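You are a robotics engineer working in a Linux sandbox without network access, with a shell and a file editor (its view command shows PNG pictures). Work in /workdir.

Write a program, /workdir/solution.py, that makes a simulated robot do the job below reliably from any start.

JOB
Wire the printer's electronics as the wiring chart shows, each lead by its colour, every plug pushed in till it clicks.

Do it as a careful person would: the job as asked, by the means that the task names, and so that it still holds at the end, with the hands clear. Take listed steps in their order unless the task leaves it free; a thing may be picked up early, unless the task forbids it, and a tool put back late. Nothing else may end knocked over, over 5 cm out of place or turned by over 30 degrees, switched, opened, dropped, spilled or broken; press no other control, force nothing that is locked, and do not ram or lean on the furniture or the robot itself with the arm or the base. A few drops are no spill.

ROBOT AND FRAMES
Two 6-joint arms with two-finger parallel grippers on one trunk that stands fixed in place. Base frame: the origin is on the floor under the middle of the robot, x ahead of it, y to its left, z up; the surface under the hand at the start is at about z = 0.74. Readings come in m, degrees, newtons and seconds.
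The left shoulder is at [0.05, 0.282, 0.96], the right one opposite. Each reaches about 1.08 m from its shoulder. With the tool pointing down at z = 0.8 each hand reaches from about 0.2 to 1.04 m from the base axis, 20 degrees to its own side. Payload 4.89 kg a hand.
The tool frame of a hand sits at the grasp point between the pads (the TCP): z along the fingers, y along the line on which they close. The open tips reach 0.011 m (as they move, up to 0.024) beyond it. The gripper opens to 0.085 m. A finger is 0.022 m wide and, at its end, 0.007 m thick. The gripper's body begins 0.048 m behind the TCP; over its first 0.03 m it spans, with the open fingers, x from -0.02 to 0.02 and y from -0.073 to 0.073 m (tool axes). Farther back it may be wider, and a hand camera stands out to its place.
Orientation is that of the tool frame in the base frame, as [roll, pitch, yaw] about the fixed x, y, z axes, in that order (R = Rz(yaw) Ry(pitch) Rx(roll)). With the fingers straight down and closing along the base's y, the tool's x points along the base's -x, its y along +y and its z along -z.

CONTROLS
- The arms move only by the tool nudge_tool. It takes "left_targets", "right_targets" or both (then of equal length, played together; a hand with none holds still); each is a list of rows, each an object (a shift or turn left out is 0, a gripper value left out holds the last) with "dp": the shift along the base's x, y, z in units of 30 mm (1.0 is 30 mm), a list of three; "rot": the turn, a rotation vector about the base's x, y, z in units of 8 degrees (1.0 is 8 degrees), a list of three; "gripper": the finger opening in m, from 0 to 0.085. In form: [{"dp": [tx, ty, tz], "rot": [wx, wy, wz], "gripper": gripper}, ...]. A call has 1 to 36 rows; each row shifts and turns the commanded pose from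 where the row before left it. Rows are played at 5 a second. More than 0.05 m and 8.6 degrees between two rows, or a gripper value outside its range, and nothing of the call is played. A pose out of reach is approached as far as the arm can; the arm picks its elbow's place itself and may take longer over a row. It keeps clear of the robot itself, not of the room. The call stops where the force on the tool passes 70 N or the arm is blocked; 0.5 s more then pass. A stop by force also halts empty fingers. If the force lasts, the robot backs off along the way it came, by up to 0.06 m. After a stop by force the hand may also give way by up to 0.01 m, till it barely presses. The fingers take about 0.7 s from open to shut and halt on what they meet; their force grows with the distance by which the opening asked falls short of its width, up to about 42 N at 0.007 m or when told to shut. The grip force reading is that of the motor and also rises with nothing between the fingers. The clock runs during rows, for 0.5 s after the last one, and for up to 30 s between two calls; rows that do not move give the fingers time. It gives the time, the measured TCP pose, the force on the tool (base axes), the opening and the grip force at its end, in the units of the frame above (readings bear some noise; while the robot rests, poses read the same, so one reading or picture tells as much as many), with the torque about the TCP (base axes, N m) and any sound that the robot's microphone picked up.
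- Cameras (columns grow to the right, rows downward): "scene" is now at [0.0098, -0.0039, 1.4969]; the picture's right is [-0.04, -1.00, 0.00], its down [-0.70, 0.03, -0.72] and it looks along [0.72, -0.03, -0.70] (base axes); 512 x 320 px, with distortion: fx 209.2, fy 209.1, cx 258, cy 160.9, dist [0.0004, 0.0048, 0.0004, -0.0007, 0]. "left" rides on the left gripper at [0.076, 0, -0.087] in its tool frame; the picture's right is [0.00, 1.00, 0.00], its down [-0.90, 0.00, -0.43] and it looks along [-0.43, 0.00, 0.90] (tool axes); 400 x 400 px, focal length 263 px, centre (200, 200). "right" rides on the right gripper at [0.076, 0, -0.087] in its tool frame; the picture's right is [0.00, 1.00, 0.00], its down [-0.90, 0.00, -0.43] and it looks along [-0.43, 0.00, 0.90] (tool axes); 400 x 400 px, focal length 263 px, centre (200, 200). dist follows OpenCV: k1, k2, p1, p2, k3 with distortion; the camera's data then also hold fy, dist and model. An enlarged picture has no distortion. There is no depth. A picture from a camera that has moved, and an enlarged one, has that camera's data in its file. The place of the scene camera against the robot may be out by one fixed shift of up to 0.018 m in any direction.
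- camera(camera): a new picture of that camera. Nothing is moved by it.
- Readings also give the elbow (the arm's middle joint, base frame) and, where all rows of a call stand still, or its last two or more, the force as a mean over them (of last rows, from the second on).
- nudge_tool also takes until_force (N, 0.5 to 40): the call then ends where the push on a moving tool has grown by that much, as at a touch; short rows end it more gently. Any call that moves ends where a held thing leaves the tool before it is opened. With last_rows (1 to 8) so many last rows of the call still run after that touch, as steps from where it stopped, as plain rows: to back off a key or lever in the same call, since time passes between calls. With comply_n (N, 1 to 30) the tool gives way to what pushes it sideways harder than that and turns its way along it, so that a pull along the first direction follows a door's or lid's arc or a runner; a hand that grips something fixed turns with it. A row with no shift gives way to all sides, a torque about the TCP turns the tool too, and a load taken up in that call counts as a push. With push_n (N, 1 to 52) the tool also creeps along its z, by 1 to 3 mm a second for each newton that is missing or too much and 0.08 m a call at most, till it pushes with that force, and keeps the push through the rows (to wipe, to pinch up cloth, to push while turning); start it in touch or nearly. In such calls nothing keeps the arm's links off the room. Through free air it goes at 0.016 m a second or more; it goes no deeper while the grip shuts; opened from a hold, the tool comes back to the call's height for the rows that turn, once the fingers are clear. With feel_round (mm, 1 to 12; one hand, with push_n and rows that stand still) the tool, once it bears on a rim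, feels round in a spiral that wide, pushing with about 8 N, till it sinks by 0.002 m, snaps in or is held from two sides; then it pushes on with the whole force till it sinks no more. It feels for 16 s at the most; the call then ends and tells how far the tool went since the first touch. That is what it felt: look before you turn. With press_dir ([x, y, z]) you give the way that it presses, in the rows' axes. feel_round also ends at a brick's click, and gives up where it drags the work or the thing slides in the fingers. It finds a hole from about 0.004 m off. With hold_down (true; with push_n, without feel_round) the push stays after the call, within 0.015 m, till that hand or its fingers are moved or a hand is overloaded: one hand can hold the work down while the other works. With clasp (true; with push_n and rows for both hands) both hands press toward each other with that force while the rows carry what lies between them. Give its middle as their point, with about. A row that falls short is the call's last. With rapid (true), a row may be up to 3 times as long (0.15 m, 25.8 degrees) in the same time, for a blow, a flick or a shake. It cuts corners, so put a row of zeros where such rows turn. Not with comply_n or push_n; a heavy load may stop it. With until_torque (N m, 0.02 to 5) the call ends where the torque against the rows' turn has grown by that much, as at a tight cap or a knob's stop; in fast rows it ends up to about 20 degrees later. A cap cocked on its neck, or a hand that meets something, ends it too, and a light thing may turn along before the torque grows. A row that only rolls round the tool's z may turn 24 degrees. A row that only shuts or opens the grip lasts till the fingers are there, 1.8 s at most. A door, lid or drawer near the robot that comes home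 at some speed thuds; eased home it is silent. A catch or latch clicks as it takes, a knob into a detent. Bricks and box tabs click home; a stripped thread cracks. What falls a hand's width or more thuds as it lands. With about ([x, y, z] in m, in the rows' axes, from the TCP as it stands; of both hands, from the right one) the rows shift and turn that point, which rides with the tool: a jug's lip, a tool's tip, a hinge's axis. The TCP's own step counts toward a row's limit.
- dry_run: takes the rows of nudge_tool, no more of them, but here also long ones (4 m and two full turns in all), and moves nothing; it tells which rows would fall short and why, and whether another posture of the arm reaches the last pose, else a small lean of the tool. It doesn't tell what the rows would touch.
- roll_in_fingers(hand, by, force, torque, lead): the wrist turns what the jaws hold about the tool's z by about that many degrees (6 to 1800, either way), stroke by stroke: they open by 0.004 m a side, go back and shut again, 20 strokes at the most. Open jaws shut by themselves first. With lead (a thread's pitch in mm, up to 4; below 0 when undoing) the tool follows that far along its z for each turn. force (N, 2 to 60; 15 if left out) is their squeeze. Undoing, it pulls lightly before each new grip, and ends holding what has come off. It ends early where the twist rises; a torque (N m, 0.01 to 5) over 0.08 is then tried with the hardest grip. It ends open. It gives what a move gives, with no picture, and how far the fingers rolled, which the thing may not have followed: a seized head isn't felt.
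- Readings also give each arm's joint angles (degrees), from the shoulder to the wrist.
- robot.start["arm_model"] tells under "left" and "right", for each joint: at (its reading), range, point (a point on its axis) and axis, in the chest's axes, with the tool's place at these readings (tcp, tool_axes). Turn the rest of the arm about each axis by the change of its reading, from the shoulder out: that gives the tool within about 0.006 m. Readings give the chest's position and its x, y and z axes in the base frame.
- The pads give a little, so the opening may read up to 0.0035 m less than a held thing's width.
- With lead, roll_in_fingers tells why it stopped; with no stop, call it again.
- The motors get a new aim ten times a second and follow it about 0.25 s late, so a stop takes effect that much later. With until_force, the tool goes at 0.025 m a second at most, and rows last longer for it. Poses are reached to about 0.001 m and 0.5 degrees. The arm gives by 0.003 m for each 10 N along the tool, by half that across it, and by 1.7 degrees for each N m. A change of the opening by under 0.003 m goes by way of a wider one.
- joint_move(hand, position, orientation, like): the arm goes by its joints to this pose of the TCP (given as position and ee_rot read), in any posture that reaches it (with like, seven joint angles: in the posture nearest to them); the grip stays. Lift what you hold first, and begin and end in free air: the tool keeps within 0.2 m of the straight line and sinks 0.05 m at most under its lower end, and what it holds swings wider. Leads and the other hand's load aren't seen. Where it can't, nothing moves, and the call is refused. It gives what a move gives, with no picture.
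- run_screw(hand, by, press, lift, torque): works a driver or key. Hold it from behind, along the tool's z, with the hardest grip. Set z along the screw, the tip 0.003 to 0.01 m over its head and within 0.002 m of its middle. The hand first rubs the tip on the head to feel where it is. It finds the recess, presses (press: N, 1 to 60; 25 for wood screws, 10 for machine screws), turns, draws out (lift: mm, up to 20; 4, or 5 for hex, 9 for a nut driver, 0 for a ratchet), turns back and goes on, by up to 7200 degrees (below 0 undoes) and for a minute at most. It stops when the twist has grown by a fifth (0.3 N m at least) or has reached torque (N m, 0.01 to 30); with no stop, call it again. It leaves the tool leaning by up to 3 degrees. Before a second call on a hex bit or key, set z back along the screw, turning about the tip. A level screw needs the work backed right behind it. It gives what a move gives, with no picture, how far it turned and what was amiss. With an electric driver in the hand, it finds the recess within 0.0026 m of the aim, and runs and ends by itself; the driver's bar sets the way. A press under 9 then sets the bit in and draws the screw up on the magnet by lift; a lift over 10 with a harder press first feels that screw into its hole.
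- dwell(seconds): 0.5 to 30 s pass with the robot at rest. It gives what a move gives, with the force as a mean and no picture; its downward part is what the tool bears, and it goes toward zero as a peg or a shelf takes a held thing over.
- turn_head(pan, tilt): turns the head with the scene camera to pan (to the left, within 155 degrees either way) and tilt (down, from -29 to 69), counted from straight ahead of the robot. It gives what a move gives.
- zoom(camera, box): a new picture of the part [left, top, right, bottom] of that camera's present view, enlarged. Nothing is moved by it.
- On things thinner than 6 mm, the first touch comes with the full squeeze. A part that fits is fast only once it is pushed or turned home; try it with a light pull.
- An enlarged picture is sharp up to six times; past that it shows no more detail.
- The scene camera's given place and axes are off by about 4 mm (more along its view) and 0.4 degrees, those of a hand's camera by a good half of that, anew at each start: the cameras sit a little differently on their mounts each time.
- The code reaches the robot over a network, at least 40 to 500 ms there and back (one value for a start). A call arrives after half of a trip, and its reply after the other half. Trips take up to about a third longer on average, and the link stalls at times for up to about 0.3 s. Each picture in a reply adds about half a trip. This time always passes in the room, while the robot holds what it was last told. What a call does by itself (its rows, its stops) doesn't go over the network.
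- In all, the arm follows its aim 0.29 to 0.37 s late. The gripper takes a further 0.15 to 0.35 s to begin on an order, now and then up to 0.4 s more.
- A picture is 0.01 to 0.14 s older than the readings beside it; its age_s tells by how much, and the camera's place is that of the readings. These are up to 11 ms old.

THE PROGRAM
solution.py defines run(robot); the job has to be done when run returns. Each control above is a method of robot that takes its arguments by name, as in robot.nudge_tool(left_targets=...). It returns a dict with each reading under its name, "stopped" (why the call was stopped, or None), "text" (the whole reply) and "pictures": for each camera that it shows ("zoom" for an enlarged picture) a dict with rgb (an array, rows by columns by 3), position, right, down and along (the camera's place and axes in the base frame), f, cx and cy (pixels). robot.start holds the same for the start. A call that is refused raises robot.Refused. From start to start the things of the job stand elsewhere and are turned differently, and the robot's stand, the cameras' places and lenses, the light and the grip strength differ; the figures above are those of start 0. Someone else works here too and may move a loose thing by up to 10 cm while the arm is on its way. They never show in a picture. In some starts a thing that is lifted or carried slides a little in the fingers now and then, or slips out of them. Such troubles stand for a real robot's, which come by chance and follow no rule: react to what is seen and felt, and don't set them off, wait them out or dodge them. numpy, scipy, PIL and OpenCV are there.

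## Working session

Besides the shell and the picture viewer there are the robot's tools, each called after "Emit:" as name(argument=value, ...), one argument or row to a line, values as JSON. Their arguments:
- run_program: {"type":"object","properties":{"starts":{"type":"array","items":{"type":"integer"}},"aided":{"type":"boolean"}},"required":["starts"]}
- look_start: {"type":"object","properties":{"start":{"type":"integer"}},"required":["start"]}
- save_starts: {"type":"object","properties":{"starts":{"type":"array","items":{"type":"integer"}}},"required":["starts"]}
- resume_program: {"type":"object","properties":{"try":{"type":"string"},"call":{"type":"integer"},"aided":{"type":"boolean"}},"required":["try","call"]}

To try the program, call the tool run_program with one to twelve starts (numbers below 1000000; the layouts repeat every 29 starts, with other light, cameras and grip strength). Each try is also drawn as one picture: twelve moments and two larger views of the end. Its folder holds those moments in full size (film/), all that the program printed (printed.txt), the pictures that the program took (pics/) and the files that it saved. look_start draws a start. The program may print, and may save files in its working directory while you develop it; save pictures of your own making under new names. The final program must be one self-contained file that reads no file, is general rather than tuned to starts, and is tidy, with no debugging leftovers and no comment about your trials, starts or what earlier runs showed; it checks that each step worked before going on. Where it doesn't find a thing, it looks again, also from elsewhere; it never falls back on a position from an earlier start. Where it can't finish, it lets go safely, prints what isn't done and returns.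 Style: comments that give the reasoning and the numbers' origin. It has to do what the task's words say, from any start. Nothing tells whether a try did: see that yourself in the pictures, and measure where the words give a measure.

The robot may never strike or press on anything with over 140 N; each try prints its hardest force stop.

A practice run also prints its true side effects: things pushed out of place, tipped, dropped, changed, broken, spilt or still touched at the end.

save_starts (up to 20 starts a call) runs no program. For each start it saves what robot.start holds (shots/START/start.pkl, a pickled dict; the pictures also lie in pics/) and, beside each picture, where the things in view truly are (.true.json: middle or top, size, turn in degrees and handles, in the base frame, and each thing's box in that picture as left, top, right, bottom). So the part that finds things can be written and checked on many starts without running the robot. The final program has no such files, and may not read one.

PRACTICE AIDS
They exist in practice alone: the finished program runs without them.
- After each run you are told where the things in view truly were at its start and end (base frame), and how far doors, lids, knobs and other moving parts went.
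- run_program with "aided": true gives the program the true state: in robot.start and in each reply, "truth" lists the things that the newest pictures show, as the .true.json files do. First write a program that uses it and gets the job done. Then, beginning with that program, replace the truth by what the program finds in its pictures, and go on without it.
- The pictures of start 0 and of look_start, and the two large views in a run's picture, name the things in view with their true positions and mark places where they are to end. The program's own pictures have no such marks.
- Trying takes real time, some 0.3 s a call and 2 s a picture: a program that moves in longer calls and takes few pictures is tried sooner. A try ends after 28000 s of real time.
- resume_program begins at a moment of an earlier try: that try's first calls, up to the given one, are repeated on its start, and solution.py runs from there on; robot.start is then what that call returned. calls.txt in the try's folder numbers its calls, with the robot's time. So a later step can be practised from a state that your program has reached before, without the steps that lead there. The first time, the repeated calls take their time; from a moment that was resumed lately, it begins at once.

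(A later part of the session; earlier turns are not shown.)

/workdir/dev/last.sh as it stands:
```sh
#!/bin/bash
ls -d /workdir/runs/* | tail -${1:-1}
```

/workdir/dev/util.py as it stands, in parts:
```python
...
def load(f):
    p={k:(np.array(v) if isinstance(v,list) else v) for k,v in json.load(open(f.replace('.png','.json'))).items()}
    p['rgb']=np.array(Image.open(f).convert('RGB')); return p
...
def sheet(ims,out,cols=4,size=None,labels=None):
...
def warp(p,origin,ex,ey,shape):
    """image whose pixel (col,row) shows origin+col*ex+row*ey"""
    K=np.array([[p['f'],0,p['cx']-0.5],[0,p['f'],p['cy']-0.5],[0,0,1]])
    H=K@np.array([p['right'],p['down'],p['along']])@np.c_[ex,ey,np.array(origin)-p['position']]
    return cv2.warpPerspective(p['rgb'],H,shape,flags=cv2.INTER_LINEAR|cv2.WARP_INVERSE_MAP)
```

View /workdir/pics/z.png

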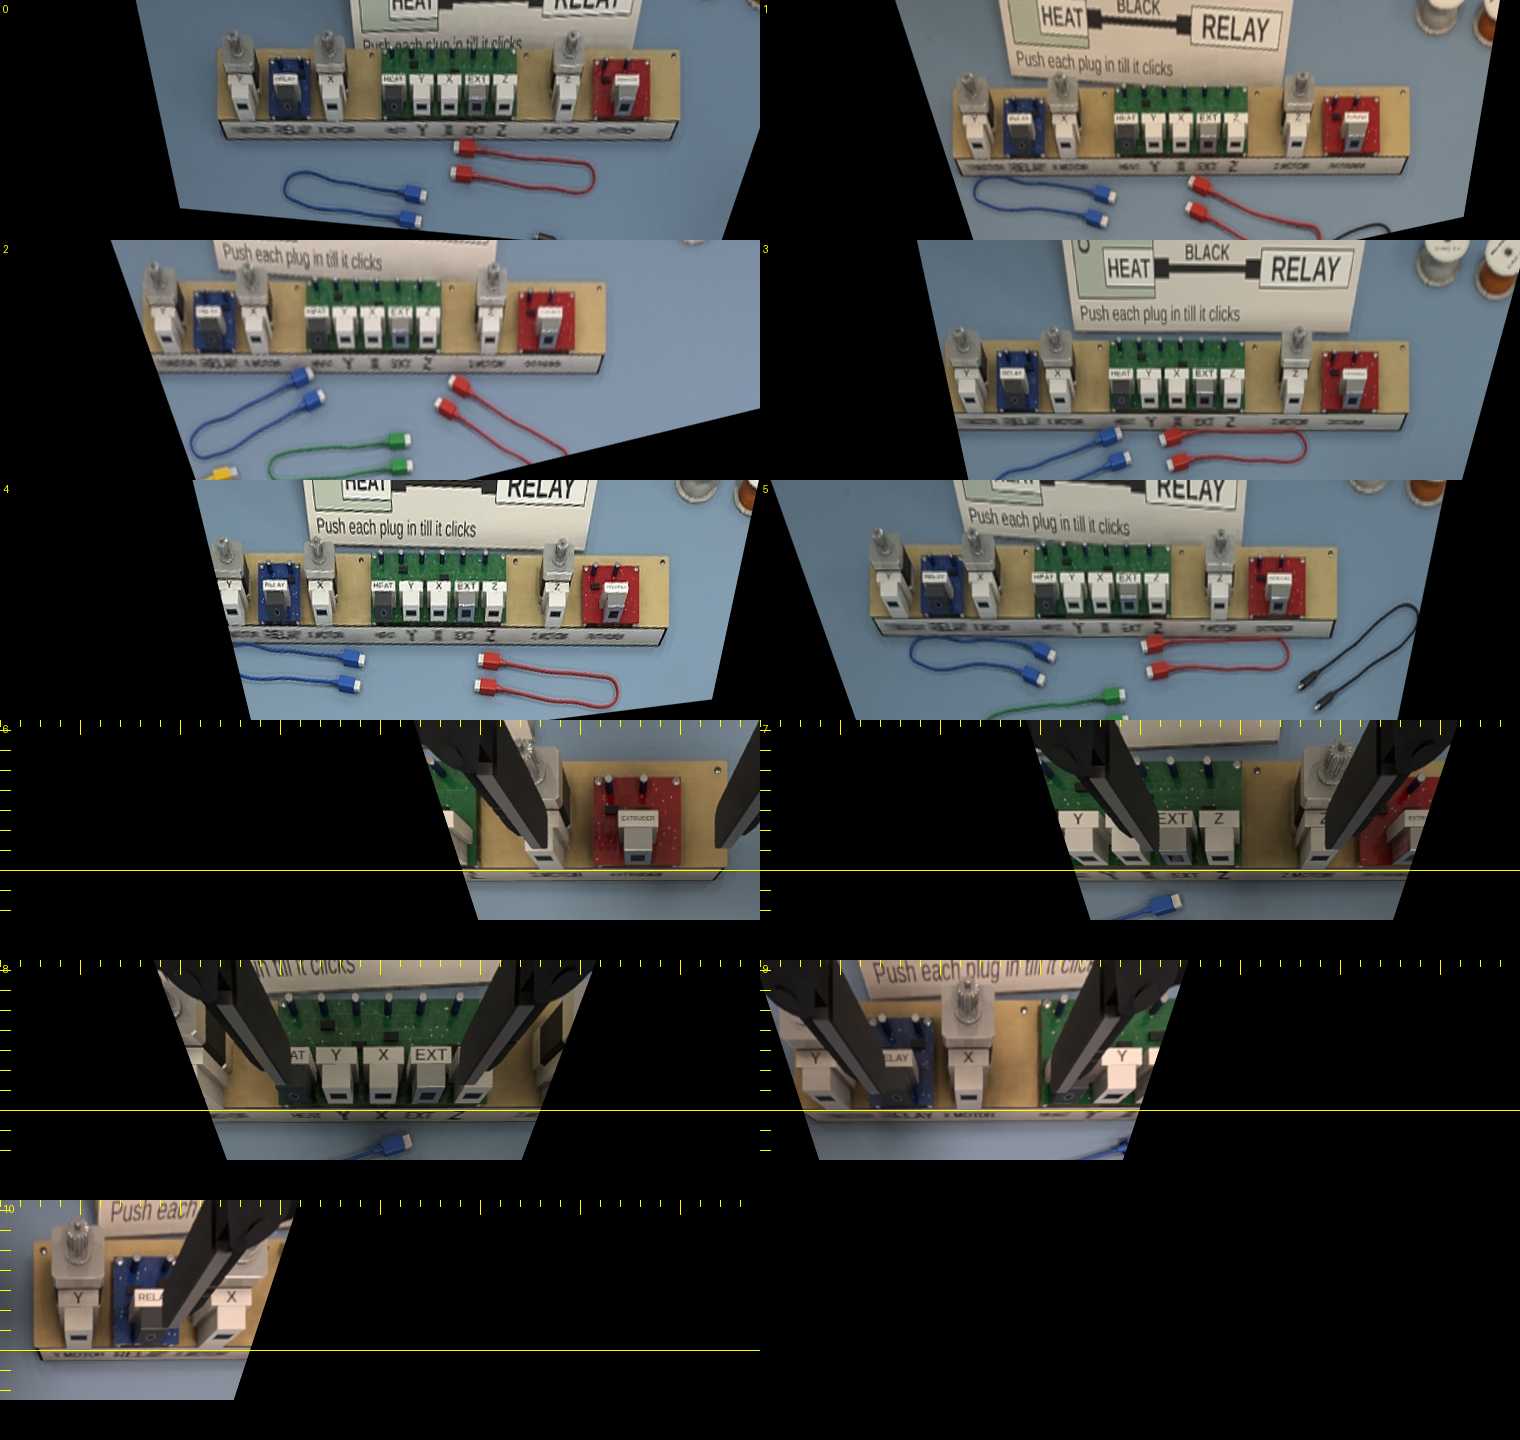

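```bash
cd /workdir/dev; cat > p1_base.py <<'EOF'
import cv2
import numpy as np
from scipy import ndimage
from scipy.optimize import least_squares
from scipy.spatial.transform import Rotation
import pickle, time  #DBG
np.set_printoptions(precision=4, suppress=True, linewidth=200)  #DBG
LOG = None  #DBG
def log(*a):  #DBG
    global LOG  #DBG
    if LOG is None: LOG = open("log.txt", "w")  #DBG
    print(*a, file=LOG); LOG.flush()  #DBG
def keep(name, obj):  #DBG
    pickle.dump(obj, open(name + ".pkl", "wb"))  #DBG

TABLE = 0.74
HANDS = ("left", "right")
SIDE = {"left": 1, "right": -1}
UP = np.array([0.0, 0.0, 1.0])

# The board's frame: origin in the mouth of the controller's middle socket, x into the
# sockets, y to the left.  Its dimensions were triangulated with the hand cameras.
MOUTH_HEIGHT = 0.044
SOCKET_Y = {"Y MOTOR": 0.303, "RELAY": 0.238, "X MOTOR": 0.173, "HEAT": 0.080, "Y": 0.040,
            "X": 0.0, "EXT": -0.040, "Z": -0.080, "Z MOTOR": -0.170, "EXTRUDER": -0.255}
WHITE_SOCKETS = ("Y MOTOR", "X MOTOR", "Y", "X", "Z", "Z MOTOR")
CHART = {"red": ("X", "X MOTOR"), "green": ("Y", "Y MOTOR"), "blue": ("Z", "Z MOTOR"),
         "yellow": ("EXT", "EXTRUDER"), "black": ("HEAT", "RELAY")}


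# ---------------------------------------------------------------- geometry

def about(axis, degrees):
    return Rotation.from_euler(axis, degrees, degrees=True).as_matrix()


def frame(yaw, pitch=0.0, roll=0.0):
    """Axes that point along yaw, nose up by pitch, rolled about their own x."""
    return about("z", yaw) @ about("y", -pitch) @ about("x", roll)


def angles(axes):
    """The yaw, pitch and roll from which frame() builds these axes."""
    roll, down, yaw = Rotation.from_matrix(axes).as_euler("xyz", degrees=True)
    return np.array([yaw, -down, roll])


def wrap(degrees):
    return (degrees + 180.0) % 360.0 - 180.0


class Pose:
    """A place and axes in the base frame; a * b is the pose b given in a's axes."""

    def __init__(self, place, axes=None):
        self.place = np.array(place, float)
        self.axes = np.eye(3) if axes is None else axes

    def __mul__(self, other):
        return Pose(self.at(other.place), self.axes @ other.axes)

    def inverse(self):
        return Pose(-self.place @ self.axes, self.axes.T)

    def at(self, points):
        return self.place + np.asarray(points, float) @ self.axes.T

    def local(self, points):
        return (np.asarray(points, float) - self.place) @ self.axes

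    def shifted(self, by):
        return Pose(self.place + by, self.axes)

    @property
    def yaw(self):
        return angles(self.axes)[0]
    def __repr__(self):  #DBG
        return "[%.4f %.4f %.4f | %.1f %.1f %.1f]" % (*self.place, *angles(self.axes))  #DBG


# A hand's Pose has x forward (away from its camera), z up the fingers and y on the closing
# line, so that frame(0) is "fingers down, camera towards the robot".
TOOL_AXES = np.diag([-1.0, 1.0, -1.0])


# ---------------------------------------------------------------- pictures

class View:
    """A picture with its camera's pose (x right, y down, z along the view)."""

    def __init__(self, picture):
        self.rgb = picture["rgb"]
        self.given = Pose(picture["position"],
                          np.array([picture["right"], picture["down"], picture["along"]]).T)
        self.pose = self.given
        self.f = picture["f"]
        # The given centre counts from the pixels' corner, OpenCV from their middle.
        self.centre = np.array([picture["cx"], picture["cy"]]) - 0.5

    def correct(self, error):
        """Applies a camera's mounting error: a shift (m) and a turn (rad) in its own axes."""
        self.pose = self.given * Pose(error[:3], Rotation.from_rotvec(error[3:]).as_matrix())
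        return self

    def project(self, points):
        q = self.pose.local(points)
        return self.centre + self.f * q[..., :2] / np.maximum(q[..., 2:], 1e-3)

    def shows(self, points, margin=0):
        uv = self.project(points)
        return np.all((uv >= margin) & (uv < np.array(self.rgb.shape[1::-1]) - 1 - margin), -1)

    def box_round(self, points):
        """The zoom box that holds these points, at most six times enlarged."""
        size = np.array(self.rgb.shape[1::-1], float)
        uv = np.clip(self.project(points), 0, size)
        half = size / 2 * np.clip((np.ptp(uv, axis=0) / size).max(), 1 / 6, 1)
        middle = np.clip((uv.min(0) + uv.max(0)) / 2, half, size - half)
        return [int(round(v)) for v in (*(middle - half), *(middle + half))]

    def flatten(self, origin, column_step, row_step, size, image=None):
        """The picture laid on a plane: pixel (c, r) shows origin + c * column_step + r * row_step."""
        lens = np.array([[self.f, 0, self.centre[0]], [0, self.f, self.centre[1]], [0, 0, 1]])
        plane = np.array([column_step, row_step, origin - self.pose.place]).T
        return cv2.warpPerspective(self.rgb if image is None else image,
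                                   lens @ self.pose.axes.T @ plane, size,
                                   flags=cv2.INTER_LINEAR | cv2.WARP_INVERSE_MAP)


def tint(rgb):
    """Log red/green, log blue/green and log brightness: light and colour cast only add to these."""
    logs = np.log(np.asarray(rgb, np.float32) + 4)
    return np.stack([logs[..., 0] - logs[..., 1], logs[..., 2] - logs[..., 1], logs.mean(-1)], -1)


def box_corners(low, high):
    return np.array([[x, y, z] for x in (low[0], high[0]) for y in (low[1], high[1])
                     for z in (low[2], high[2])])


# ---------------------------------------------------------------- the robot

def arm_posture(hand, pose):
    """How far the arm is stretched (1 = straight) and the last joint's angle, for a hand pose.

    The lengths are those of robot.start["arm_model"]."""
    first_joint = np.array([0.06, 0.42 * SIDE[hand], 0.96])
    wrist = pose.at([0, 0, 0.142]) - first_joint
    bearing = np.arctan2(wrist[1], wrist[0]) + SIDE[hand] * np.arcsin(
        min(1.0, 0.134 / np.hypot(wrist[0], wrist[1])))
    across = np.array([-np.sin(bearing), np.cos(bearing), 0])
    link = np.cross(across, pose.axes[:, 2])
    link /= np.linalg.norm(link)
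    span = wrist + 0.1 * (pose.axes[:, 2] - link)
    stretch = np.linalg.norm(span - (span @ across) * across) / 0.817
    return stretch, np.degrees(np.arctan2(-link @ pose.axes[:, 1], link @ pose.axes[:, 0]))


def reachable(hand, pose):
    stretch, last_joint = arm_posture(hand, pose)
    return 0.3 < stretch < 0.985 and abs(last_joint) < 168


class Robot:
    """The robot's controls in terms of poses, with the latest readings."""

    def __init__(self, robot):
        self.robot = robot
        self.readings = dict(robot.start)
        self.sounds = []
        self.errors = {camera: np.zeros(6) for camera in ("scene", *HANDS)}
        self.whole = {camera: View(p) for camera, p in robot.start["pictures"].items()}
        self.mounts = {hand: self.pose(hand).inverse() * self.whole[hand].given for hand in HANDS}
        self.count = 0  #DBG

    def pose(self, hand):
        tool = Rotation.from_euler("xyz", self.readings[hand + "_ee_rot"], degrees=True)
        return Pose(self.readings[hand + "_position"], tool.as_matrix() @ TOOL_AXES)

    def opening(self, hand):
        return self.readings[hand + "_opening"]

    def force(self, hand):
        return np.array(self.readings[hand + "_wrist_force"])

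    def play(self, hand, rows, **options):
        """Plays rows, 36 to a call.  Returns why it stopped early, or None."""
        for first in range(0, len(rows), 36):
            reply = self.robot.nudge_tool(**{hand + "_targets": rows[first:first + 36]}, **options)
            self.readings.update(reply)
            self.sounds += [line[6:] for line in reply["text"].splitlines() if line.startswith("heard:")]
            self.count += 1  #DBG
            log("   #%d t=%.1f" % (self.count, reply["t"]), hand, len(rows), self.pose(hand), "F", self.force(hand), "open", self.opening(hand), options or "", [l[:110] for l in reply["text"].split("\n") if not l.startswith(("left_", "right_", "t:", "chest", "head", "left j", "right j"))] or "")  #DBG
            if reply["stopped"]:
                return reply["stopped"]
        return None

    def move(self, hand, *goals, step=0.04, opening=None, **options):
        """Moves through the goal poses on straight lines, by at most step (m) and 8 degrees a row."""
        rows, last = [], self.pose(hand)
        for goal in goals:
            begin = angles(last.axes)
            change = wrap(angles(goal.axes) - begin)
            # The last joint ends at 175 degrees either way, so it may have to go the long way round.
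            joint_change = arm_posture(hand, goal)[1] - arm_posture(hand, last)[1]
            change[0] += 360 * round((joint_change - change[0]) / 360)
            shift = goal.place - last.place
            turn = np.hypot(abs(change[0]) + abs(change[2]) / 2, np.hypot(change[1], change[2]))
            count = max(1, int(np.ceil(max(np.linalg.norm(shift) / step, turn / 8))))
            for i in range(count):
                turned = frame(*(begin + change * (i + 1) / count)) @ frame(*(begin + change * i / count)).T
                rows.append({"dp": list(shift / count / 0.03),
                             "rot": list(Rotation.from_matrix(turned).as_rotvec(degrees=True) / 8)})
            last = goal
        if opening is not None:
            rows[0]["gripper"] = opening
        return self.play(hand, rows + [{"dp": [0, 0, 0]}], **options)

    def settle(self, hand, goal, axes=np.eye(3), tolerance=0.0005):
        """Works off what is left of the way to the goal along the given axes (rows).

        The arm follows in steps of about 1 mm, so the later corrections are damped."""
        for gain in (1.0, 0.7, 0.6, 0.6, 0.5):
            now = self.pose(hand)
            shift = goal.place - now.place
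            turn = Rotation.from_matrix(goal.axes @ now.axes.T).as_rotvec(degrees=True)
            if np.abs(axes @ shift).max() < tolerance and np.linalg.norm(turn) < 0.6:
                break
            if np.linalg.norm(shift) > 0.02 or np.linalg.norm(turn) > 5:
                return False
            self.play(hand, [{"dp": list(gain * shift / 0.03), "rot": list(gain * turn / 8)}])
        return np.linalg.norm(goal.place - self.pose(hand).place) < 0.003

    def grip(self, hand, opening):
        """Sets the fingers and waits for them; they may take 0.75 s to begin."""
        self.play(hand, [{"gripper": opening}, {"dp": [0, 0, 0]}, {"dp": [0, 0, 0]}])
        return self.opening(hand)

    def picture(self, camera, points, tag=""):
        """An enlarged picture of the part of the camera's view that holds these points."""
        whole = self.whole[camera]
        if camera != "scene":
            whole.given = self.pose(camera) * self.mounts[camera]
        box = whole.correct(self.errors[camera]).box_round(points)
        reply = self.robot.zoom(camera=camera, box=box)
        view = View(reply["pictures"]["zoom"]).correct(self.errors[camera])
        self.readings.update(reply)  #DBG
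        self.count += 1  #DBG
        log("   #%d picture" % self.count, camera, tag, box)  #DBG
        keep("v%04d_%s" % (self.count, tag), dict(picture=reply["pictures"]["zoom"], camera=camera, error=self.errors[camera], tool=None if camera == "scene" else (self.pose(camera).place, self.pose(camera).axes), truth=reply.get("truth")))  #DBG
        return view

    def aim(self, hand, target, yaw, slope, distance, lead=0.0):
        """The hand pose whose camera sees target from that distance, looking down by slope.

        lead turns the fingers away from the target, so that they cover less of its surroundings."""
        camera = self.mounts[hand]
        camera_slope = np.degrees(np.arcsin(-camera.axes[2, 2]))
        axes = frame(yaw, camera_slope - slope + lead)
        return Pose(target - distance * frame(yaw, -slope)[:, 0] - axes @ camera.place, axes)

    def park(self, hand):
        """Lifts the hand and swings it out of the scene camera's view and the other hand's way."""
        home = Pose([0.42, 0.68 * SIDE[hand], 1.05], frame(0))
        now = self.pose(hand)
        if np.linalg.norm(now.place - home.place) > 0.05:
            self.move(hand, now.shifted(UP * max(0, 0.88 - now.place[2])), home, step=0.048)
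EOF
cat > p2_board.py <<'EOF'


# ---------------------------------------------------------------- the board

def spot_board(bot):
    """The board's rough pose from the scene camera, by its plywood and three circuit boards."""
    level, cell = TABLE + 0.025, 0.004
    view = bot.picture("scene", box_corners([0.55, -0.6, level], [1.2, 0.75, level]), "board")
    table = np.median(tint(view.flatten(np.array([0.5, -0.3, TABLE]), [0, 0.01, 0], [0.01, 0, 0],
                                        (60, 25))).reshape(-1, 3), 0)
    red_green, blue_green, _ = np.moveaxis(tint(view.rgb) - table, -1, 0)
    masks = np.stack([(blue_green < -0.3) & (red_green > 0.1) & (red_green < 0.6),
                      (blue_green < -0.3) & (red_green < -0.15),
                      red_green > 0.7,
                      blue_green > 0.2], -1).astype(np.float32)
    # Plywood, green, red and blue board as (x from, x to, y from, y to) in the board's frame.
    patches = [(0.0, 0.11, -0.345, 0.345), (0.005, 0.11, -0.102, 0.102),
               (0.005, 0.092, -0.300, -0.212), (0.005, 0.092, 0.206, 0.268)]
    x, y = np.meshgrid(np.arange(-0.02, 0.13, cell), np.arange(-0.37, 0.37, cell), indexing="ij")
    model = np.stack([(x >= a) & (x <= b) & (y >= c) & (y <= d) for a, b, c, d in patches], -1)
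    model[..., 0] &= ~model[..., 1:].any(-1)
    best = (0.0, None)
    for yaw in range(-20, 21):
        area = Pose([0.85, 0.05, level], frame(yaw))
        corner = np.array([-0.35, -0.8, 0])
        flat = view.flatten(area.at(corner), area.axes[:, 1] * cell, area.axes[:, 0] * cell, (400, 175), masks)
        _, score, _, (column, row) = cv2.minMaxLoc(
            cv2.matchTemplate(flat, model.astype(np.float32), cv2.TM_CCOEFF_NORMED))
        if score > best[0]:
            place = area.at(corner + [row * cell + 0.02, column * cell + 0.37, 0])
            best = score, Pose([place[0], place[1], TABLE + MOUTH_HEIGHT], area.axes)
    log("spot_board", best)  #DBG
    return best[1] if best[0] > 0.4 else None


def mouth_in(view, mouth, slack):
    """The pixel of a white socket's dark mouth (13.6 x 6 mm) within slack of its pose, or None."""
    cell = 0.00025
    y, z = np.meshgrid(np.arange(-40, 41) * cell, np.arange(-26, 27) * cell)
    blur = max(0.0006, 0.5 * np.linalg.norm(mouth.place - view.pose.place) / view.f) / cell
    model = ndimage.gaussian_filter(((abs(y) > 0.0068) | (abs(z) > 0.003)).astype(np.float32), blur)
    reach = int(slack / cell)
    flat = view.flatten(mouth.at([0, -(40 + reach) * cell, -(26 + reach) * cell]), mouth.axes[:, 1] * cell,
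                        mouth.axes[:, 2] * cell, (81 + 2 * reach, 53 + 2 * reach))
    flat = ndimage.gaussian_filter(flat.mean(-1, dtype=np.float32), 0.0004 / cell)
    scores = cv2.matchTemplate(flat, model, cv2.TM_CCOEFF_NORMED)
    _, score, _, (column, row) = cv2.minMaxLoc(scores)
    if score < 0.8 or not (0 < column < 2 * reach and 0 < row < 2 * reach):
        return None
    peak = [(a - c) / (2 * (a - 2 * b + c))
            for a, b, c in (scores[row, column - 1:column + 2], scores[row - 1:row + 2, column])]
    return view.project(mouth.at([0, (column + peak[0] - reach) * cell, (row + peak[1] - reach) * cell]))


def socket_pose(board, name):
    return board * Pose([0, SOCKET_Y[name], 0])


def fit_board(board, views, errors, slack):
    """Fits the board's pose and the cameras' mounting errors to the mouths seen in the views.

    Returns the board, the errors and how many mouths each camera contributed."""
    cameras = list(errors)
    sightings = []
    for camera, view in views:
        view.correct(errors[camera])
        mouths = {name: socket_pose(board, name) for name in WHITE_SOCKETS}
        found = {name: mouth_in(view, mouth, slack) for name, mouth in mouths.items()
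                 if view.shows(mouth.at([[0, 0.012, 0], [0, -0.012, 0]]), 4).all()}
        found = {name: pixel for name, pixel in found.items() if pixel is not None}
        if found:
            sightings.append((camera, view, np.array([[0, SOCKET_Y[name], 0] for name in found]),
                              np.array(list(found.values()))))
    # The task states how far the mounts may be off; the scene camera has an extra fixed shift.
    spread = np.concatenate([[0.01] * 3 + [0.007] * 3 if camera == "scene" else
                             [0.002, 0.002, 0.003] + [0.004] * 3 for camera in cameras])

    def unpack(v):
        return Pose(v[:3], frame(v[3])), dict(zip(cameras, (v[4:] * spread).reshape(-1, 6)))

    def misfit(v):
        pose, trial = unpack(v)
        parts = [[(v[2] - TABLE - MOUTH_HEIGHT) / 0.0005], v[4:] / 2]
        for camera, view, points, pixels in sightings:
            # The hands' places are read to 0.1 mm; a scene camera pixel spans about 1 mm.
            noise = 0.0004 if camera == "scene" else 0.0001
            depth = view.correct(trial[camera]).pose.local(pose.at(points))[:, 2:]
            parts.append(((view.project(pose.at(points)) - pixels) * depth / view.f / noise / 2).ravel())
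        return np.concatenate(parts)

    begin = np.concatenate([board.place, [board.yaw], np.concatenate(list(errors.values())) / spread])
    fit = least_squares(misfit, begin, loss="soft_l1", x_scale=[1e-3] * 3 + [0.1] + [1] * len(spread))
    counts = {camera: sum(len(s[2]) for s in sightings if s[0] == camera) for camera in cameras}
    log("fit_board", unpack(fit.x)[0], counts, "rms", np.sqrt(np.mean(fit.fun[19:] ** 2)), "max", np.abs(fit.fun[19:]).max(), {c: np.round(np.r_[e[:3] * 1000, np.degrees(e[3:])], 2) for c, e in unpack(fit.x)[1].items()})  #DBG
    return *unpack(fit.x), counts


def measure_board(bot):
    """Finds the board to about 0.3 mm and calibrates the cameras on it.  None if it isn't found."""
    board = spot_board(bot)
    if board is None:
        return None
    views = [("scene", bot.picture("scene", board.at(box_corners([0, y - 0.17, 0], [0, y + 0.17, 0])), "cal"))
             for y in (-0.07, 0.19)]
    board, bot.errors, _ = fit_board(board, views, bot.errors, 0.012)
    for hand in HANDS:
        # A mounting error turns with the hand while the board stays, so views from very
        # different directions tell the two apart.
        y = 0.10 if hand == "left" else -0.07
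        for yaw, slope, distance in ((-40, 50, 0.25), (0, 62, 0.24), (40, 45, 0.25), (0, 22, 0.22)):
            poses = [bot.aim(hand, board.at([0, y + SIDE[hand] * aside, 0]), board.yaw + yaw, slope, distance, 10)
                     for aside in np.arange(0, 0.2, 0.02)]
            pose = next((pose for pose in poses if reachable(hand, pose)), None)
            if pose is not None:
                bot.move(hand, pose, step=0.048, opening=0.085)
                middle = board.local(pose.at(bot.mounts[hand].place))[1] + distance * np.sin(np.radians(yaw)) * np.cos(np.radians(slope))
                views.append((hand, bot.picture(hand, board.at([[0, middle - 0.13, 0], [0, middle + 0.13, 0]]), "cal")))
        bot.park(hand)
    keep("calviews", (board.place, board.axes))  #DBG
    for slack in (0.016, 0.003):
        board, bot.errors, counts = fit_board(board, views, bot.errors, slack)
    return board if min(counts.values()) >= 5 else None
EOF
cat > exp6.py <<'EOF'
def run(robot):
    bot=Robot(robot)
    for h in HANDS:
        log(h,arm_posture(h,bot.pose(h)),bot.readings[h+"_joint angles"])
        bot.park(h)
    board=measure_board(bot)
    for x0,x1 in ((-0.22,0.02),(-0.5,-0.2)):
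        for y0,y1 in ((-0.45,0.02),(-0.02,0.45)):
            bot.picture("scene",board.at(box_corners([x0,y0,-0.04],[x1,y1,-0.04])),"survey")
    log("real",time.process_time())
EOF
cat p1_base.py p2_board.py exp6.py > ../solution.py
```

```text
(no output)
```

Emit:
run_program(
  starts=[0,5,7],
  aided=true,
)

```text
start 0: the program ran to its end; ended at 40 s after 27 calls; force stops 0; side effects: none; picture: runs/010_start0/film.png
truly, at the start (base frame, m): red lead middle [0.708, -0.095, 0.743]; red plug middle [0.76, 0.007, 0.746], turned -37.0 degrees; red plug middle [0.792, -0.016, 0.746], turned -37.0 degrees; green lead middle [0.658, 0.145, 0.743]; green plug middle [0.657, 0.03, 0.746], turned -171.0 degrees; green plug middle [0.696, 0.037, 0.746], turned -171.0 degrees; blue lead middle [0.796, 0.171, 0.743]; blue plug middle [0.809, 0.057, 0.746], turned -164.0 degrees; blue plug middle [0.847, 0.068, 0.746], turned -164.0 degrees; yellow lead middle [0.766, 0.307, 0.743]; yellow plug middle [0.697, 0.214, 0.746], turned 153.0 degrees; yellow plug middle [0.732, 0.196, 0.746], turned 154.0 degrees; black lead middle [0.685, -0.206, 0.744]; black plug middle [0.61, -0.117, 0.746], turned 30.0 degrees; black plug middle [0.645, -0.099, 0.746], turned 28.0 degrees
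truly, at the end (base frame, m): red lead middle [0.708, -0.095, 0.743]; red plug middle [0.76, 0.007, 0.746], turned -37.0 degrees; red plug middle [0.792, -0.016, 0.746], turned -37.0 degrees; green lead middle [0.658, 0.145, 0.743]; green plug middle [0.657, 0.03, 0.746], turned -171.0 degrees; green plug middle [0.696, 0.037, 0.746], turned -171.0 degrees; blue lead middle [0.796, 0.171, 0.743]; blue plug middle [0.809, 0.057, 0.746], turned -164.0 degrees; blue plug middle [0.847, 0.068, 0.746], turned -164.0 degrees; yellow lead middle [0.766, 0.307, 0.743]; yellow plug middle [0.697, 0.214, 0.746], turned 153.0 degrees; yellow plug middle [0.732, 0.196, 0.746], turned 154.0 degrees; black lead middle [0.685, -0.206, 0.744]; black plug middle [0.61, -0.117, 0.746], turned 30.0 degrees; black plug middle [0.645, -0.099, 0.746], turned 28.0 degrees

start 5: the program ran to its end; ended at 51 s after 27 calls; force stops 0; side effects: none; picture: runs/010_start5/film.png
truly, at the start (base frame, m): red lead middle [0.773, -0.139, 0.743]; red plug middle [0.815, -0.032, 0.746], turned -31.0 degrees; red plug middle [0.849, -0.052, 0.746], turned -31.0 degrees; green lead middle [0.737, 0.158, 0.743]; green plug middle [0.727, 0.044, 0.746], turned -175.0 degrees; green plug middle [0.767, 0.047, 0.746], turned -175.0 degrees; blue lead middle [0.794, 0.288, 0.743]; blue plug middle [0.827, 0.178, 0.746], turned -153.0 degrees; blue plug middle [0.863, 0.196, 0.746], turned -154.0 degrees; yellow lead middle [0.665, 0.419, 0.743]; yellow plug middle [0.673, 0.303, 0.746], turned -166.0 degrees; yellow plug middle [0.712, 0.313, 0.746], turned -166.0 degrees; black lead middle [0.547, -0.158, 0.743]; black plug middle [0.583, -0.048, 0.746], turned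 -28.0 degrees; black plug middle [0.619, -0.067, 0.746], turned -28.0 degrees
truly, at the end (base frame, m): red lead middle [0.773, -0.139, 0.743]; red plug middle [0.815, -0.032, 0.746], turned -31.0 degrees; red plug middle [0.849, -0.052, 0.746], turned -31.0 degrees; green lead middle [0.737, 0.158, 0.743]; green plug middle [0.727, 0.044, 0.746], turned -175.0 degrees; green plug middle [0.767, 0.047, 0.746], turned -175.0 degrees; blue lead middle [0.794, 0.288, 0.743]; blue plug middle [0.827, 0.178, 0.746], turned -153.0 degrees; blue plug middle [0.863, 0.196, 0.746], turned -154.0 degrees; yellow lead middle [0.665, 0.419, 0.743]; yellow plug middle [0.673, 0.303, 0.746], turned -166.0 degrees; yellow plug middle [0.712, 0.313, 0.746], turned -166.0 degrees; black lead middle [0.547, -0.158, 0.743]

start 7: the program ran to its end; ended at 45 s after 27 calls; force stops 0; side effects: none; picture: runs/010_start7/film.png
truly, at the start (base frame, m): red lead middle [0.718, -0.226, 0.743]; red plug middle [0.691, -0.114, 0.746], turned 3.0 degrees; red plug middle [0.731, -0.112, 0.746], turned 3.0 degrees; green lead middle [0.546, 0.034, 0.743]; green plug middle [0.582, -0.075, 0.746], turned -152.0 degrees; green plug middle [0.617, -0.056, 0.746], turned -152.0 degrees; blue lead middle [0.742, 0.106, 0.743]; blue plug middle [0.713, -0.005, 0.746], turned 175.0 degrees; blue plug middle [0.753, -0.008, 0.746], turned 175.0 degrees; yellow lead middle [0.607, 0.264, 0.743]; yellow plug middle [0.581, 0.151, 0.746], turned 177.0 degrees; yellow plug middle [0.62, 0.149, 0.746], turned 177.0 degrees; black lead middle [0.672, -0.368, 0.743]; black plug middle [0.585, -0.293, 0.746], turned 39.0 degrees; black plug middle [0.616, -0.268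, 0.746], turned 39.0 degrees
truly, at the end (base frame, m): red lead middle [0.718, -0.226, 0.743]; red plug middle [0.691, -0.114, 0.746], turned 3.0 degrees; red plug middle [0.731, -0.112, 0.746], turned 3.0 degrees; green lead middle [0.546, 0.034, 0.743]; green plug middle [0.582, -0.075, 0.746], turned -152.0 degrees; green plug middle [0.617, -0.056, 0.746], turned -152.0 degrees; blue lead middle [0.742, 0.106, 0.743]; blue plug middle [0.713, -0.005, 0.746], turned 175.0 degrees; blue plug middle [0.753, -0.008, 0.746], turned 175.0 degrees; yellow lead middle [0.607, 0.264, 0.743]; yellow plug middle [0.581, 0.151, 0.746], turned 177.0 degrees; yellow plug middle [0.62, 0.149, 0.746], turned 177.0 degrees; black lead middle [0.672, -0.368, 0.743]; black plug middle [0.585, -0.293, 0.746], turned 39.0 degrees; black plug middle [0.616, -0.268, 0.746], turned 39.0 degrees
```

```bash
cd /workdir/dev; for d in $(./last.sh 3); do grep -v '^   #' $d/log.txt | cut -c1-400; done; grep '^   #' $d/log.txt | cut -c1-200; python3 -c "
from util import *
fs=sorted(glob.glob('$d/v*.pkl'))
sheet([pickle.load(open(f,'rb'))['picture']['rgb'] for f in fs],'../pics/z.png',cols=5,size=380)"
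```

```text
left (np.float64(0.6353138525100774), np.float64(3.9696071344950092)) [4.0, -5.5, 0.0, 101.2, 95.7, 90.0, 3.9]
right (np.float64(0.6471405589558737), np.float64(-10.035931688435745)) [10.0, 8.3, 0.0, 99.5, 107.7, 90.0, 10.1]
spot_board (0.6385213136672974, [0.8800 0.0880 0.7840 | 0.0 -0.0 0.0])
fit_board [0.8866 0.0932 0.7840 | -0.5 -0.0 0.0] {'scene': 8, 'left': 0, 'right': 0} rms 0.5484205862244628 max 1.935036665650645 {'scene': array([-0.  , -1.94, -1.88,  0.05, -0.34,  0.36]), 'left': array([-0.,  0., -0., -0., -0.,  0.]), 'right': array([ 0.,  0., -0., -0., -0.,  0.])}
fit_board [0.8744 0.0791 0.7840 | 0.1 -0.0 0.0] {'scene': 8, 'left': 3, 'right': 6} rms 0.6529902359528355 max 2.77017676827436 {'scene': array([ 15.03,   2.85, -12.39,  -0.08,  -0.33,  -0.02]), 'left': array([-0.32, -0.76, -3.81,  0.03,  0.14, -0.03]), 'right': array([ 0.91, -0.9 , -0.8 ,  0.05,  0.12,  0.01])}
fit_board [0.8749 0.0782 0.7838 | 0.1 -0.0 0.0] {'scene': 8, 'left': 8, 'right': 13} rms 0.9402136576279554 max 3.667747345403216 {'scene': array([ 16.12,   2.64, -12.05,  -0.07,  -0.34,  -0.06]), 'left': array([-2.06, -2.17, -5.29, -0.35,  0.21,  0.23]), 'right': array([-0.41, -0.44, -0.41,  0.21,  0.17,  0.04])}
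real 1.384354124
left (np.float64(0.7076824981904227), np.float64(-3.046363156384749)) [-3.1, 6.9, 0.0, 90.0, 96.9, 90.0, -3.1]
right (np.float64(0.6395612371698991), np.float64(-13.311902739480631)) [13.3, 5.8, 0.0, 100.6, 106.4, 90.0, 13.3]
spot_board (0.6000439524650574, [0.8760 0.0880 0.7840 | 0.0 -0.0 0.0])
fit_board [0.8765 0.0967 0.7840 | -0.9 -0.0 0.0] {'scene': 8, 'left': 0, 'right': 0} rms 0.5067181971794241 max 1.7849396929317025 {'scene': array([-0.  ,  0.63,  0.74,  0.11, -0.45,  0.37]), 'left': array([ 0.,  0., -0.,  0., -0., -0.]), 'right': array([ 0., -0.,  0.,  0., -0., -0.])}
fit_board [0.8751 0.0792 0.7837 | 0.3 -0.0 0.0] {'scene': 8, 'left': 3, 'right': 5} rms 0.7211904739037763 max 1.7039013112796055 {'scene': array([17.87,  4.74, -6.41, -0.02, -0.41, -0.32]), 'left': array([ 0.77,  0.91, -4.3 , -0.19, -0.31, -0.67]), 'right': array([-0.3 , -3.99, -3.91, -0.67, -0.06,  0.06])}
fit_board [0.8759 0.0793 0.7847 | 0.4 -0.0 0.0] {'scene': 8, 'left': 11, 'right': 15} rms 1.7572406578329454 max 5.123085929590484 {'scene': array([18.26,  4.01, -6.71, -0.01, -0.42, -0.38]), 'left': array([-1.96,  2.53, -2.8 ,  0.12,  0.36, -0.35]), 'right': array([ 0.02, -1.53, -4.57, -0.31,  0.06, -0.24])}
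real 1.498653722
left (np.float64(0.6232844424010473), np.float64(9.891418446638655)) [9.9, 1.8, 0.0, 103.0, 104.8, 90.0, 9.8]
right (np.float64(0.654485816200651), np.float64(11.766952922731873)) [-11.7, 4.2, 0.0, 98.3, 102.6, 90.1, -11.7]
spot_board (0.6289812922477722, [0.7760 -0.0720 0.7840 | 0.0 -0.0 0.0])
fit_board [0.7880 -0.0672 0.7840 | -0.7 -0.0 0.0] {'scene': 7, 'left': 0, 'right': 0} rms 0.5511152788470319 max 1.851238371892181 {'scene': array([ 0.  , -3.84, -4.16,  0.1 , -0.35,  0.32]), 'left': array([-0.,  0.,  0., -0.,  0., -0.]), 'right': array([-0.,  0., -0.,  0.,  0., -0.])}
fit_board [0.7752 -0.0706 0.7839 | -0.4 -0.0 0.0] {'scene': 7, 'left': 3, 'right': 5} rms 0.4840697337889092 max 1.8131283534120761 {'scene': array([  4.17,   2.39, -13.09,  -0.07,  -0.34,   0.18]), 'left': array([ 0.64,  2.18, -4.63, -0.07,  0.56,  0.21]), 'right': array([ 2.76,  0.12,  0.52,  0.  , -0.35,  0.03])}
fit_board [0.7745 -0.0716 0.7842 | -0.1 -0.0 0.0] {'scene': 7, 'left': 9, 'right': 14} rms 1.0763812133229502 max 3.604245131200035 {'scene': array([  6.6 ,   2.71, -14.12,  -0.07,  -0.41,  -0.07]), 'left': array([ 0.95,  1.43, -6.41, -0.29,  0.31, -0.08]), 'right': array([ 1.36,  0.22,  0.04, -0.01, -0.17, -0.1 ])}
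real 1.325819335
   #1 t=3.8 left 13 [0.4409 0.5645 1.0487 | -0.4 0.2 -0.3] F [0.4 0.2 0. ] open 0.0852  ['the left forearm leant on something, up to 62 N', 'stops so far: 1', 'stopped in row 12 (left hand): the arm w
   #2 t=6.6 right 9 [0.4201 -0.6803 1.0511 | 0.0 0.1 -0.0] F [ 0.8 -0.8 -0.2] open 0.0851  ['stops so far: 1']
   #3 picture scene board [27, 21, 412, 262]
   #4 picture scene cal [237, 112, 322, 165]
   #5 picture scene cal [173, 115, 258, 168]
   #6 t=12.2 left 14 [0.7452 0.0693 0.9273 | -40.4 24.3 -0.0] F [-0.1 -0.4  0.3] open 0.0852  ['stops so far: 1']
   #7 picture left cal [116, 23, 343, 250]
   #8 t=15.1 left 7 [0.7698 0.0320 0.9277 | -0.9 12.9 -0.1] F [-0.8 -0.9  0.1] open 0.0852  ['stops so far: 1']
   #9 picture left cal [57, 6, 346, 296]
   #10 t=17.9 left 7 [0.7379 -0.0101 0.9225 | 39.5 29.2 -0.1] F [0.  0.4 0.6] open 0.0852  ['stops so far: 1']
   #11 picture left cal [53, 18, 283, 249]
   #12 t=20.8 left 7 [0.7006 0.0339 0.8733 | -0.7 52.7 0.3] F [-0.3  0.1  0.1] open 0.0852  ['stops so far: 1']
   #13 picture left cal [40, 0, 356, 316]
   #14 t=25.4 left 18 [0.4619 0.5795 1.0226 | -0.5 8.3 -0.3] F [ 1.  -1.5  0.8] open 0.0852  ['the left forearm leant on something, up to 73 N', 'hardest press of base, trunk or arm so far: 37 N', 'st
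   #15 t=29.8 right 16 [0.7458 -0.0997 0.9278 | -40.3 24.7 -0.1] F [0.7 0.2 0.7] open 0.0851  ['the left forearm leant on something, up to 14 N', 'hardest press of base, trunk or arm so far: 37 N', 's
   #16 picture right cal [115, 20, 343, 248]
   #17 t=32.6 right 7 [0.7674 -0.1359 0.9274 | -1.1 12.4 0.3] F [-0.4  0.5 -0.8] open 0.0851  ['the left forearm leant on something, up to 15 N', 'hardest press of base, trunk or arm so far: 37 N', 's
   #18 picture right cal [55, 9, 343, 297]
   #19 t=35.5 right 7 [0.7339 -0.1786 0.9220 | 39.4 29.6 -0.5] F [ 0.3 -0.7  0.1] open 0.0851  ['the left forearm leant on something, up to 17 N', 'hardest press of base, trunk or arm so far: 37 N', '
   #20 picture right cal [53, 18, 284, 249]
   #21 t=38.4 right 7 [0.6992 -0.1355 0.8724 | -0.7 52.2 0.5] F [ 1.1 -0.3  0.5] open 0.0851  ['the left forearm leant on something, up to 13 N', 'hardest press of base, trunk or arm so far: 37 N', 's
   #22 picture right cal [41, 0, 356, 315]
   #23 t=43.0 right 16 [0.4199 -0.6793 1.0499 | 0.2 0.2 -0.1] F [-0.5  0.9  0.1] open 0.0851  ['the left forearm leant on something, up to 19 N', 'hardest press of base, trunk or arm so far: 37 N', 's
   #24 picture scene survey [258, 123, 387, 204]
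   #25 picture scene survey [142, 127, 272, 208]
   #26 picture scene survey [261, 170, 424, 273]
   #27 picture scene survey [117, 177, 281, 279]
```

View /workdir/pics/z.png

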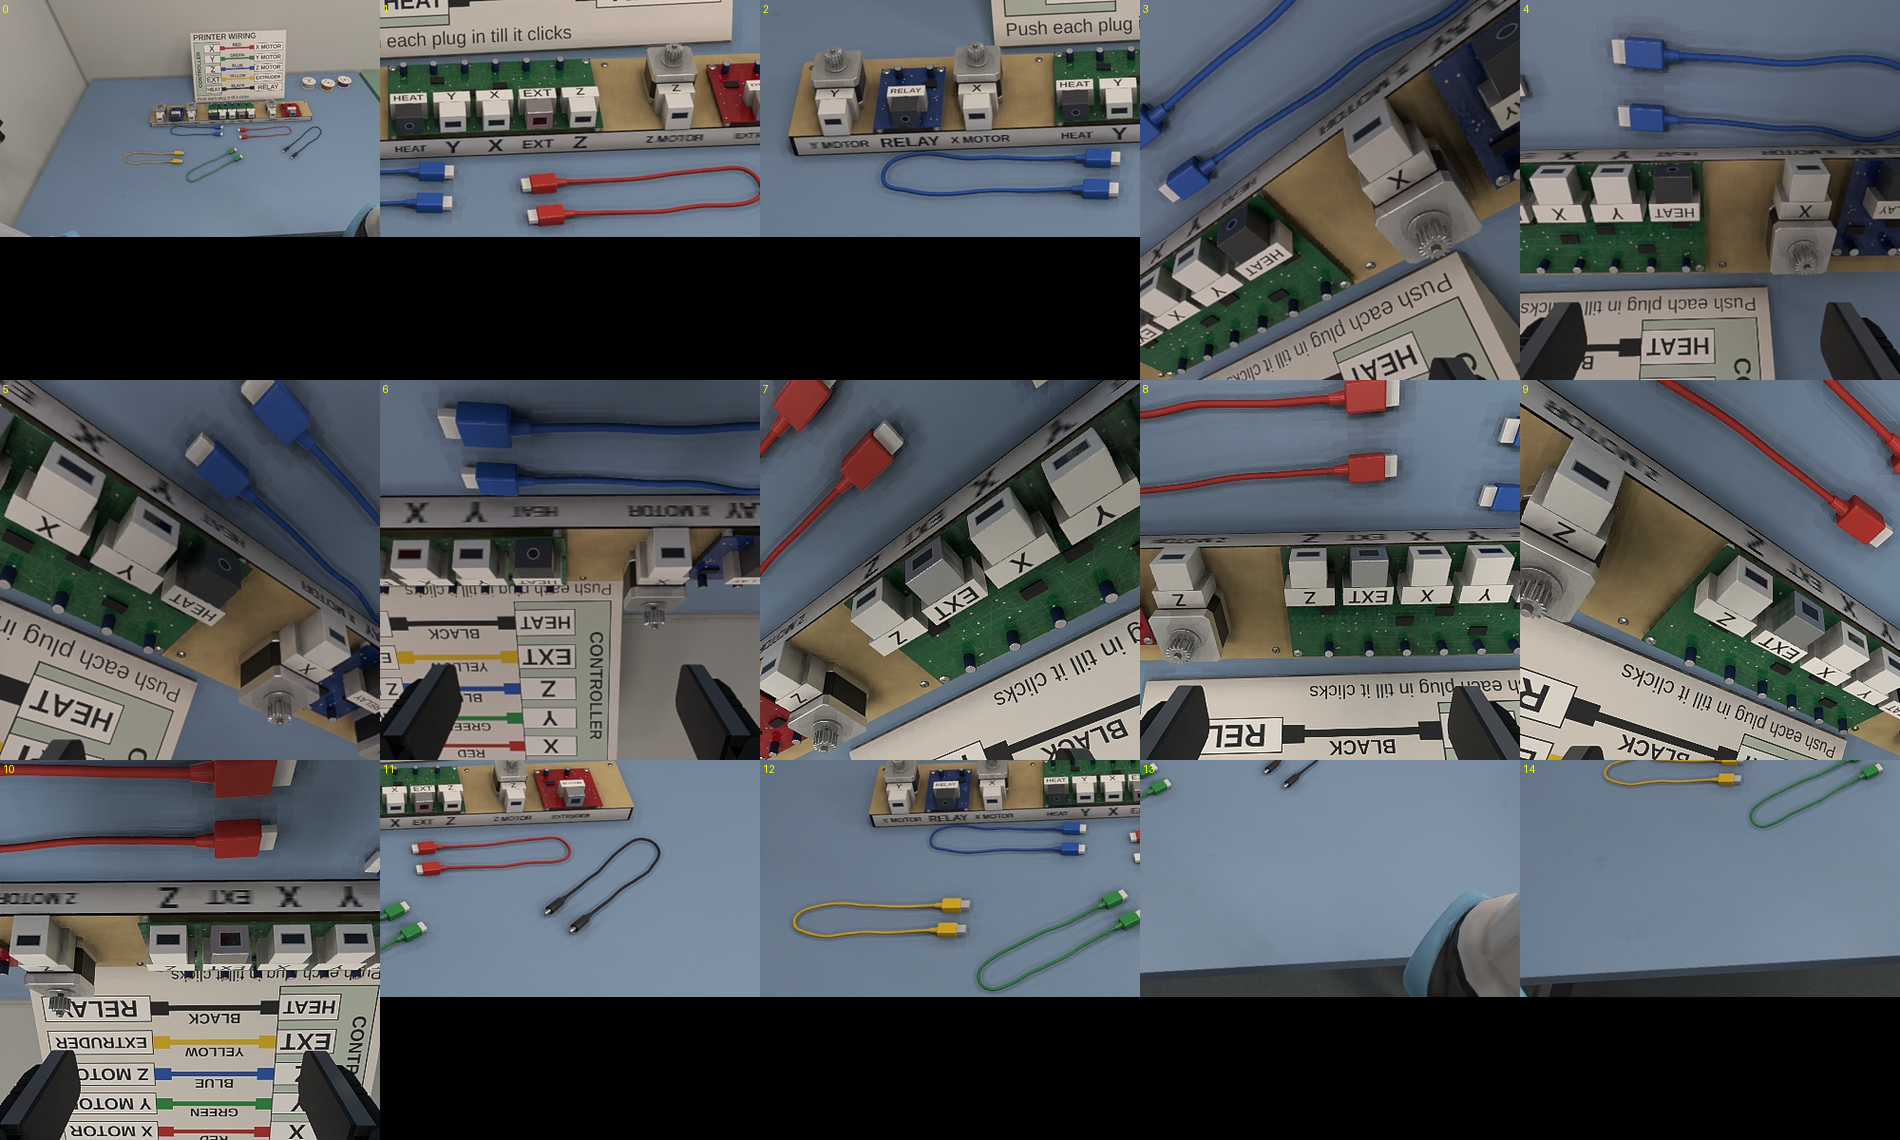

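```bash
cd /workdir/dev; python3 - <<'EOF'
from util import *
ims=[]
for i in range(20):
    d=pickle.load(open(f'../shots/{i}/start.pkl','rb')); p=d['pictures']['scene']
    im=warp(p,[1.3,1.2,0.74],[0,-0.005,0],[-0.005,0,0],(400,220))
    for y in (0.6,0.7,0.8,0.9,1.0): cv2.line(im,(int((1.2-y)/0.005),150),(int((1.2-y)/0.005),220),(255,255 if y!=0.7 else 0,0))
    for x in (0.3,0.4): cv2.line(im,(200,int((1.3-x)/0.005)),(260,int((1.3-x)/0.005)),(255,255,0))
    ims.append(im)
sheet(ims,'../pics/z.png',cols=4)
EOF
cat > fitmodel.py <<'EOF'
import sys,glob,pickle,os
os.chdir('/tmp')
exec(open('/workdir/dev/p1_base.py').read()); exec(open('/workdir/dev/p2_board.py').read())
def loadv(f):
    d=pickle.load(open(f,'rb')); v=View(d['picture']).correct(d['error']); v.d=d; return v
S=[]
for k,d in enumerate(sys.argv[1:]):
    views=[loadv(f) for f in sorted(glob.glob(d+'/v*_cal.pkl'))]
    views=[(v.d['camera'],v) for v in views]
    board=Pose(*pickle.load(open(d+'/calviews.pkl','rb'))); errors={c:np.zeros(6) for c in('scene','left','right')}
    errors['scene']=views[-1][1].d['error']*0
    for s in(0.016,0.004): board,errors,c=fit_board(board,views,errors,s)
    obs=[]
    for cam,v in views:
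        v.correct(errors[cam])
        for n in WHITE_SOCKETS:
            m=socket_pose(board,n)
            if v.shows(m.at([[0,.012,0],[0,-.012,0]]),4).all():
                px=mouth_in(v,m,0.004)
                if px is not None: obs.append((cam,v,n,px))
    S.append((board,errors,obs))
names=[n for n in WHITE_SOCKETS if n!='X']
def unp(v):
    off={n:v[3*i:3*i+3] for i,n in enumerate(names)}; off['X']=np.zeros(3); v=v[15:]
    return off,[(Pose(w[:3],frame(w[3])),dict(zip(('scene','left','right'),w[4:].reshape(3,6)))) for w in v.reshape(-1,22)]
def res(v,pr=False):
    off,B=unp(v); r=[]
    for (b,e),(_,_,obs) in zip(B,S):
        r+=[e['scene']/np.r_[[.01]*3,[.007]*3],e['left']/np.r_[.002,.002,.003,[.004]*3],e['right']/np.r_[.002,.002,.003,[.004]*3],[(b.place[2]-B[0][0].place[2])/0.00005]]
        for cam,vw,n,px in obs:
            X=b.at(np.array([0,SOCKET_Y[n],0])+off[n]); vw.correct(e[cam])
            q=(vw.project(X)-px)*vw.pose.local(X)[2]/vw.f
            r.append(q/(0.0003 if cam=='scene' else 0.0001))
            if pr and cam!='scene' and np.abs(q).max()>0.00025: print(cam,n,np.round(q*1000,2),np.round(angles(vw.d['tool'][1])))
    return np.concatenate(r)
v0=np.concatenate([np.zeros(15)]+[np.r_[b.place,b.yaw,e['scene'],e['left'],e['right']] for b,e,_ in S])
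f=least_squares(res,v0,x_scale='jac',loss='soft_l1')
off,B=unp(f.x); res(f.x,True)
for n in names: print(n,np.round((off[n]+[0,SOCKET_Y[n],0])*1000,2))
for b,e in B: print(b,{c:np.round(np.r_[x[:3]*1000,np.degrees(x[3:])],2) for c,x in e.items()})
print(np.sqrt(np.mean(f.fun**2)))
EOF
python3 fitmodel.py /workdir/runs/010_start{0,5,7}
```

```text
left X MOTOR [0.3  0.21] [-40.  25.  -0.]
left Y [0.37 0.02] [-40.  25.  -0.]
left X MOTOR [-0.31 -0.06] [-0. 13. -0.]
left X MOTOR [-0.43  0.24] [39. 29. -0.]
left Y [-0.54  0.3 ] [39. 29. -0.]
left X [-0.66  0.23] [39. 29. -0.]
left X MOTOR [ 0.36 -0.04] [-1. 53.  0.]
left Y [ 0.22 -0.4 ] [-1. 53.  0.]
left X [ 0.12 -0.58] [-1. 53.  0.]
right Y [-0.31  0.14] [-41.  24.   0.]
right X [-0.3  0.2] [-41.  24.   0.]
right Y [ 0.28 -0.13] [39. 30. -0.]
right Y [0.45 0.16] [-1. 52. -0.]
right Z MOTOR [ 0.54 -0.46] [-1. 52. -0.]
left X MOTOR [-0.14  0.25] [-1. 13. -0.]
left Y [-0.01  0.36] [-1. 13. -0.]
left X [-0.09  0.36] [-1. 13. -0.]
left X MOTOR [ 0.3  -0.12] [39. 29. -0.]
right Y [ 0.1  -0.51] [-40.  25.  -0.]
right X [ 0.   -0.37] [-40.  25.  -0.]
Y MOTOR [  3.55 301.28  -0.95]
X MOTOR [  1.25 170.48  -0.07]
Y [ 0.3  40.2   0.02]
Z [ -0.71 -80.41  -0.05]
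Z MOTOR [  -1.74 -170.73    0.13]
[0.8749 0.0788 0.7842 | 0.6 -0.0 0.0] {'scene': array([  3.12,   2.68, -11.47,  -0.06,   0.29,   0.02]), 'left': array([-3.04, -1.54, -1.06, -0.03,  0.28,  0.3 ]), 'right': array([-0.17, -0.14, -1.81,  0.16,  0.16,  0.1 ])}
[0.8761 0.0800 0.7843 | 0.9 -0.0 0.0] {'scene': array([ 9.76,  2.34, -2.45, -0.07,  0.02, -0.36]), 'left': array([-1.4 ,  0.82,  1.49, -0.  ,  0.07, -0.52]), 'right': array([ 0.32, -1.24, -5.45, -0.23,  0.08, -0.29])}
[0.7745 -0.0707 0.7842 | 0.4 -0.0 0.0] {'scene': array([ -4.07,   2.87, -10.82,  -0.05,   0.15,  -0.03]), 'left': array([ 1.23,  0.78, -2.61, -0.25,  0.13, -0.12]), 'right': array([ 1.79,  0.44, -1.1 , -0.02, -0.17, -0.07])}
1.5323589436869822
```

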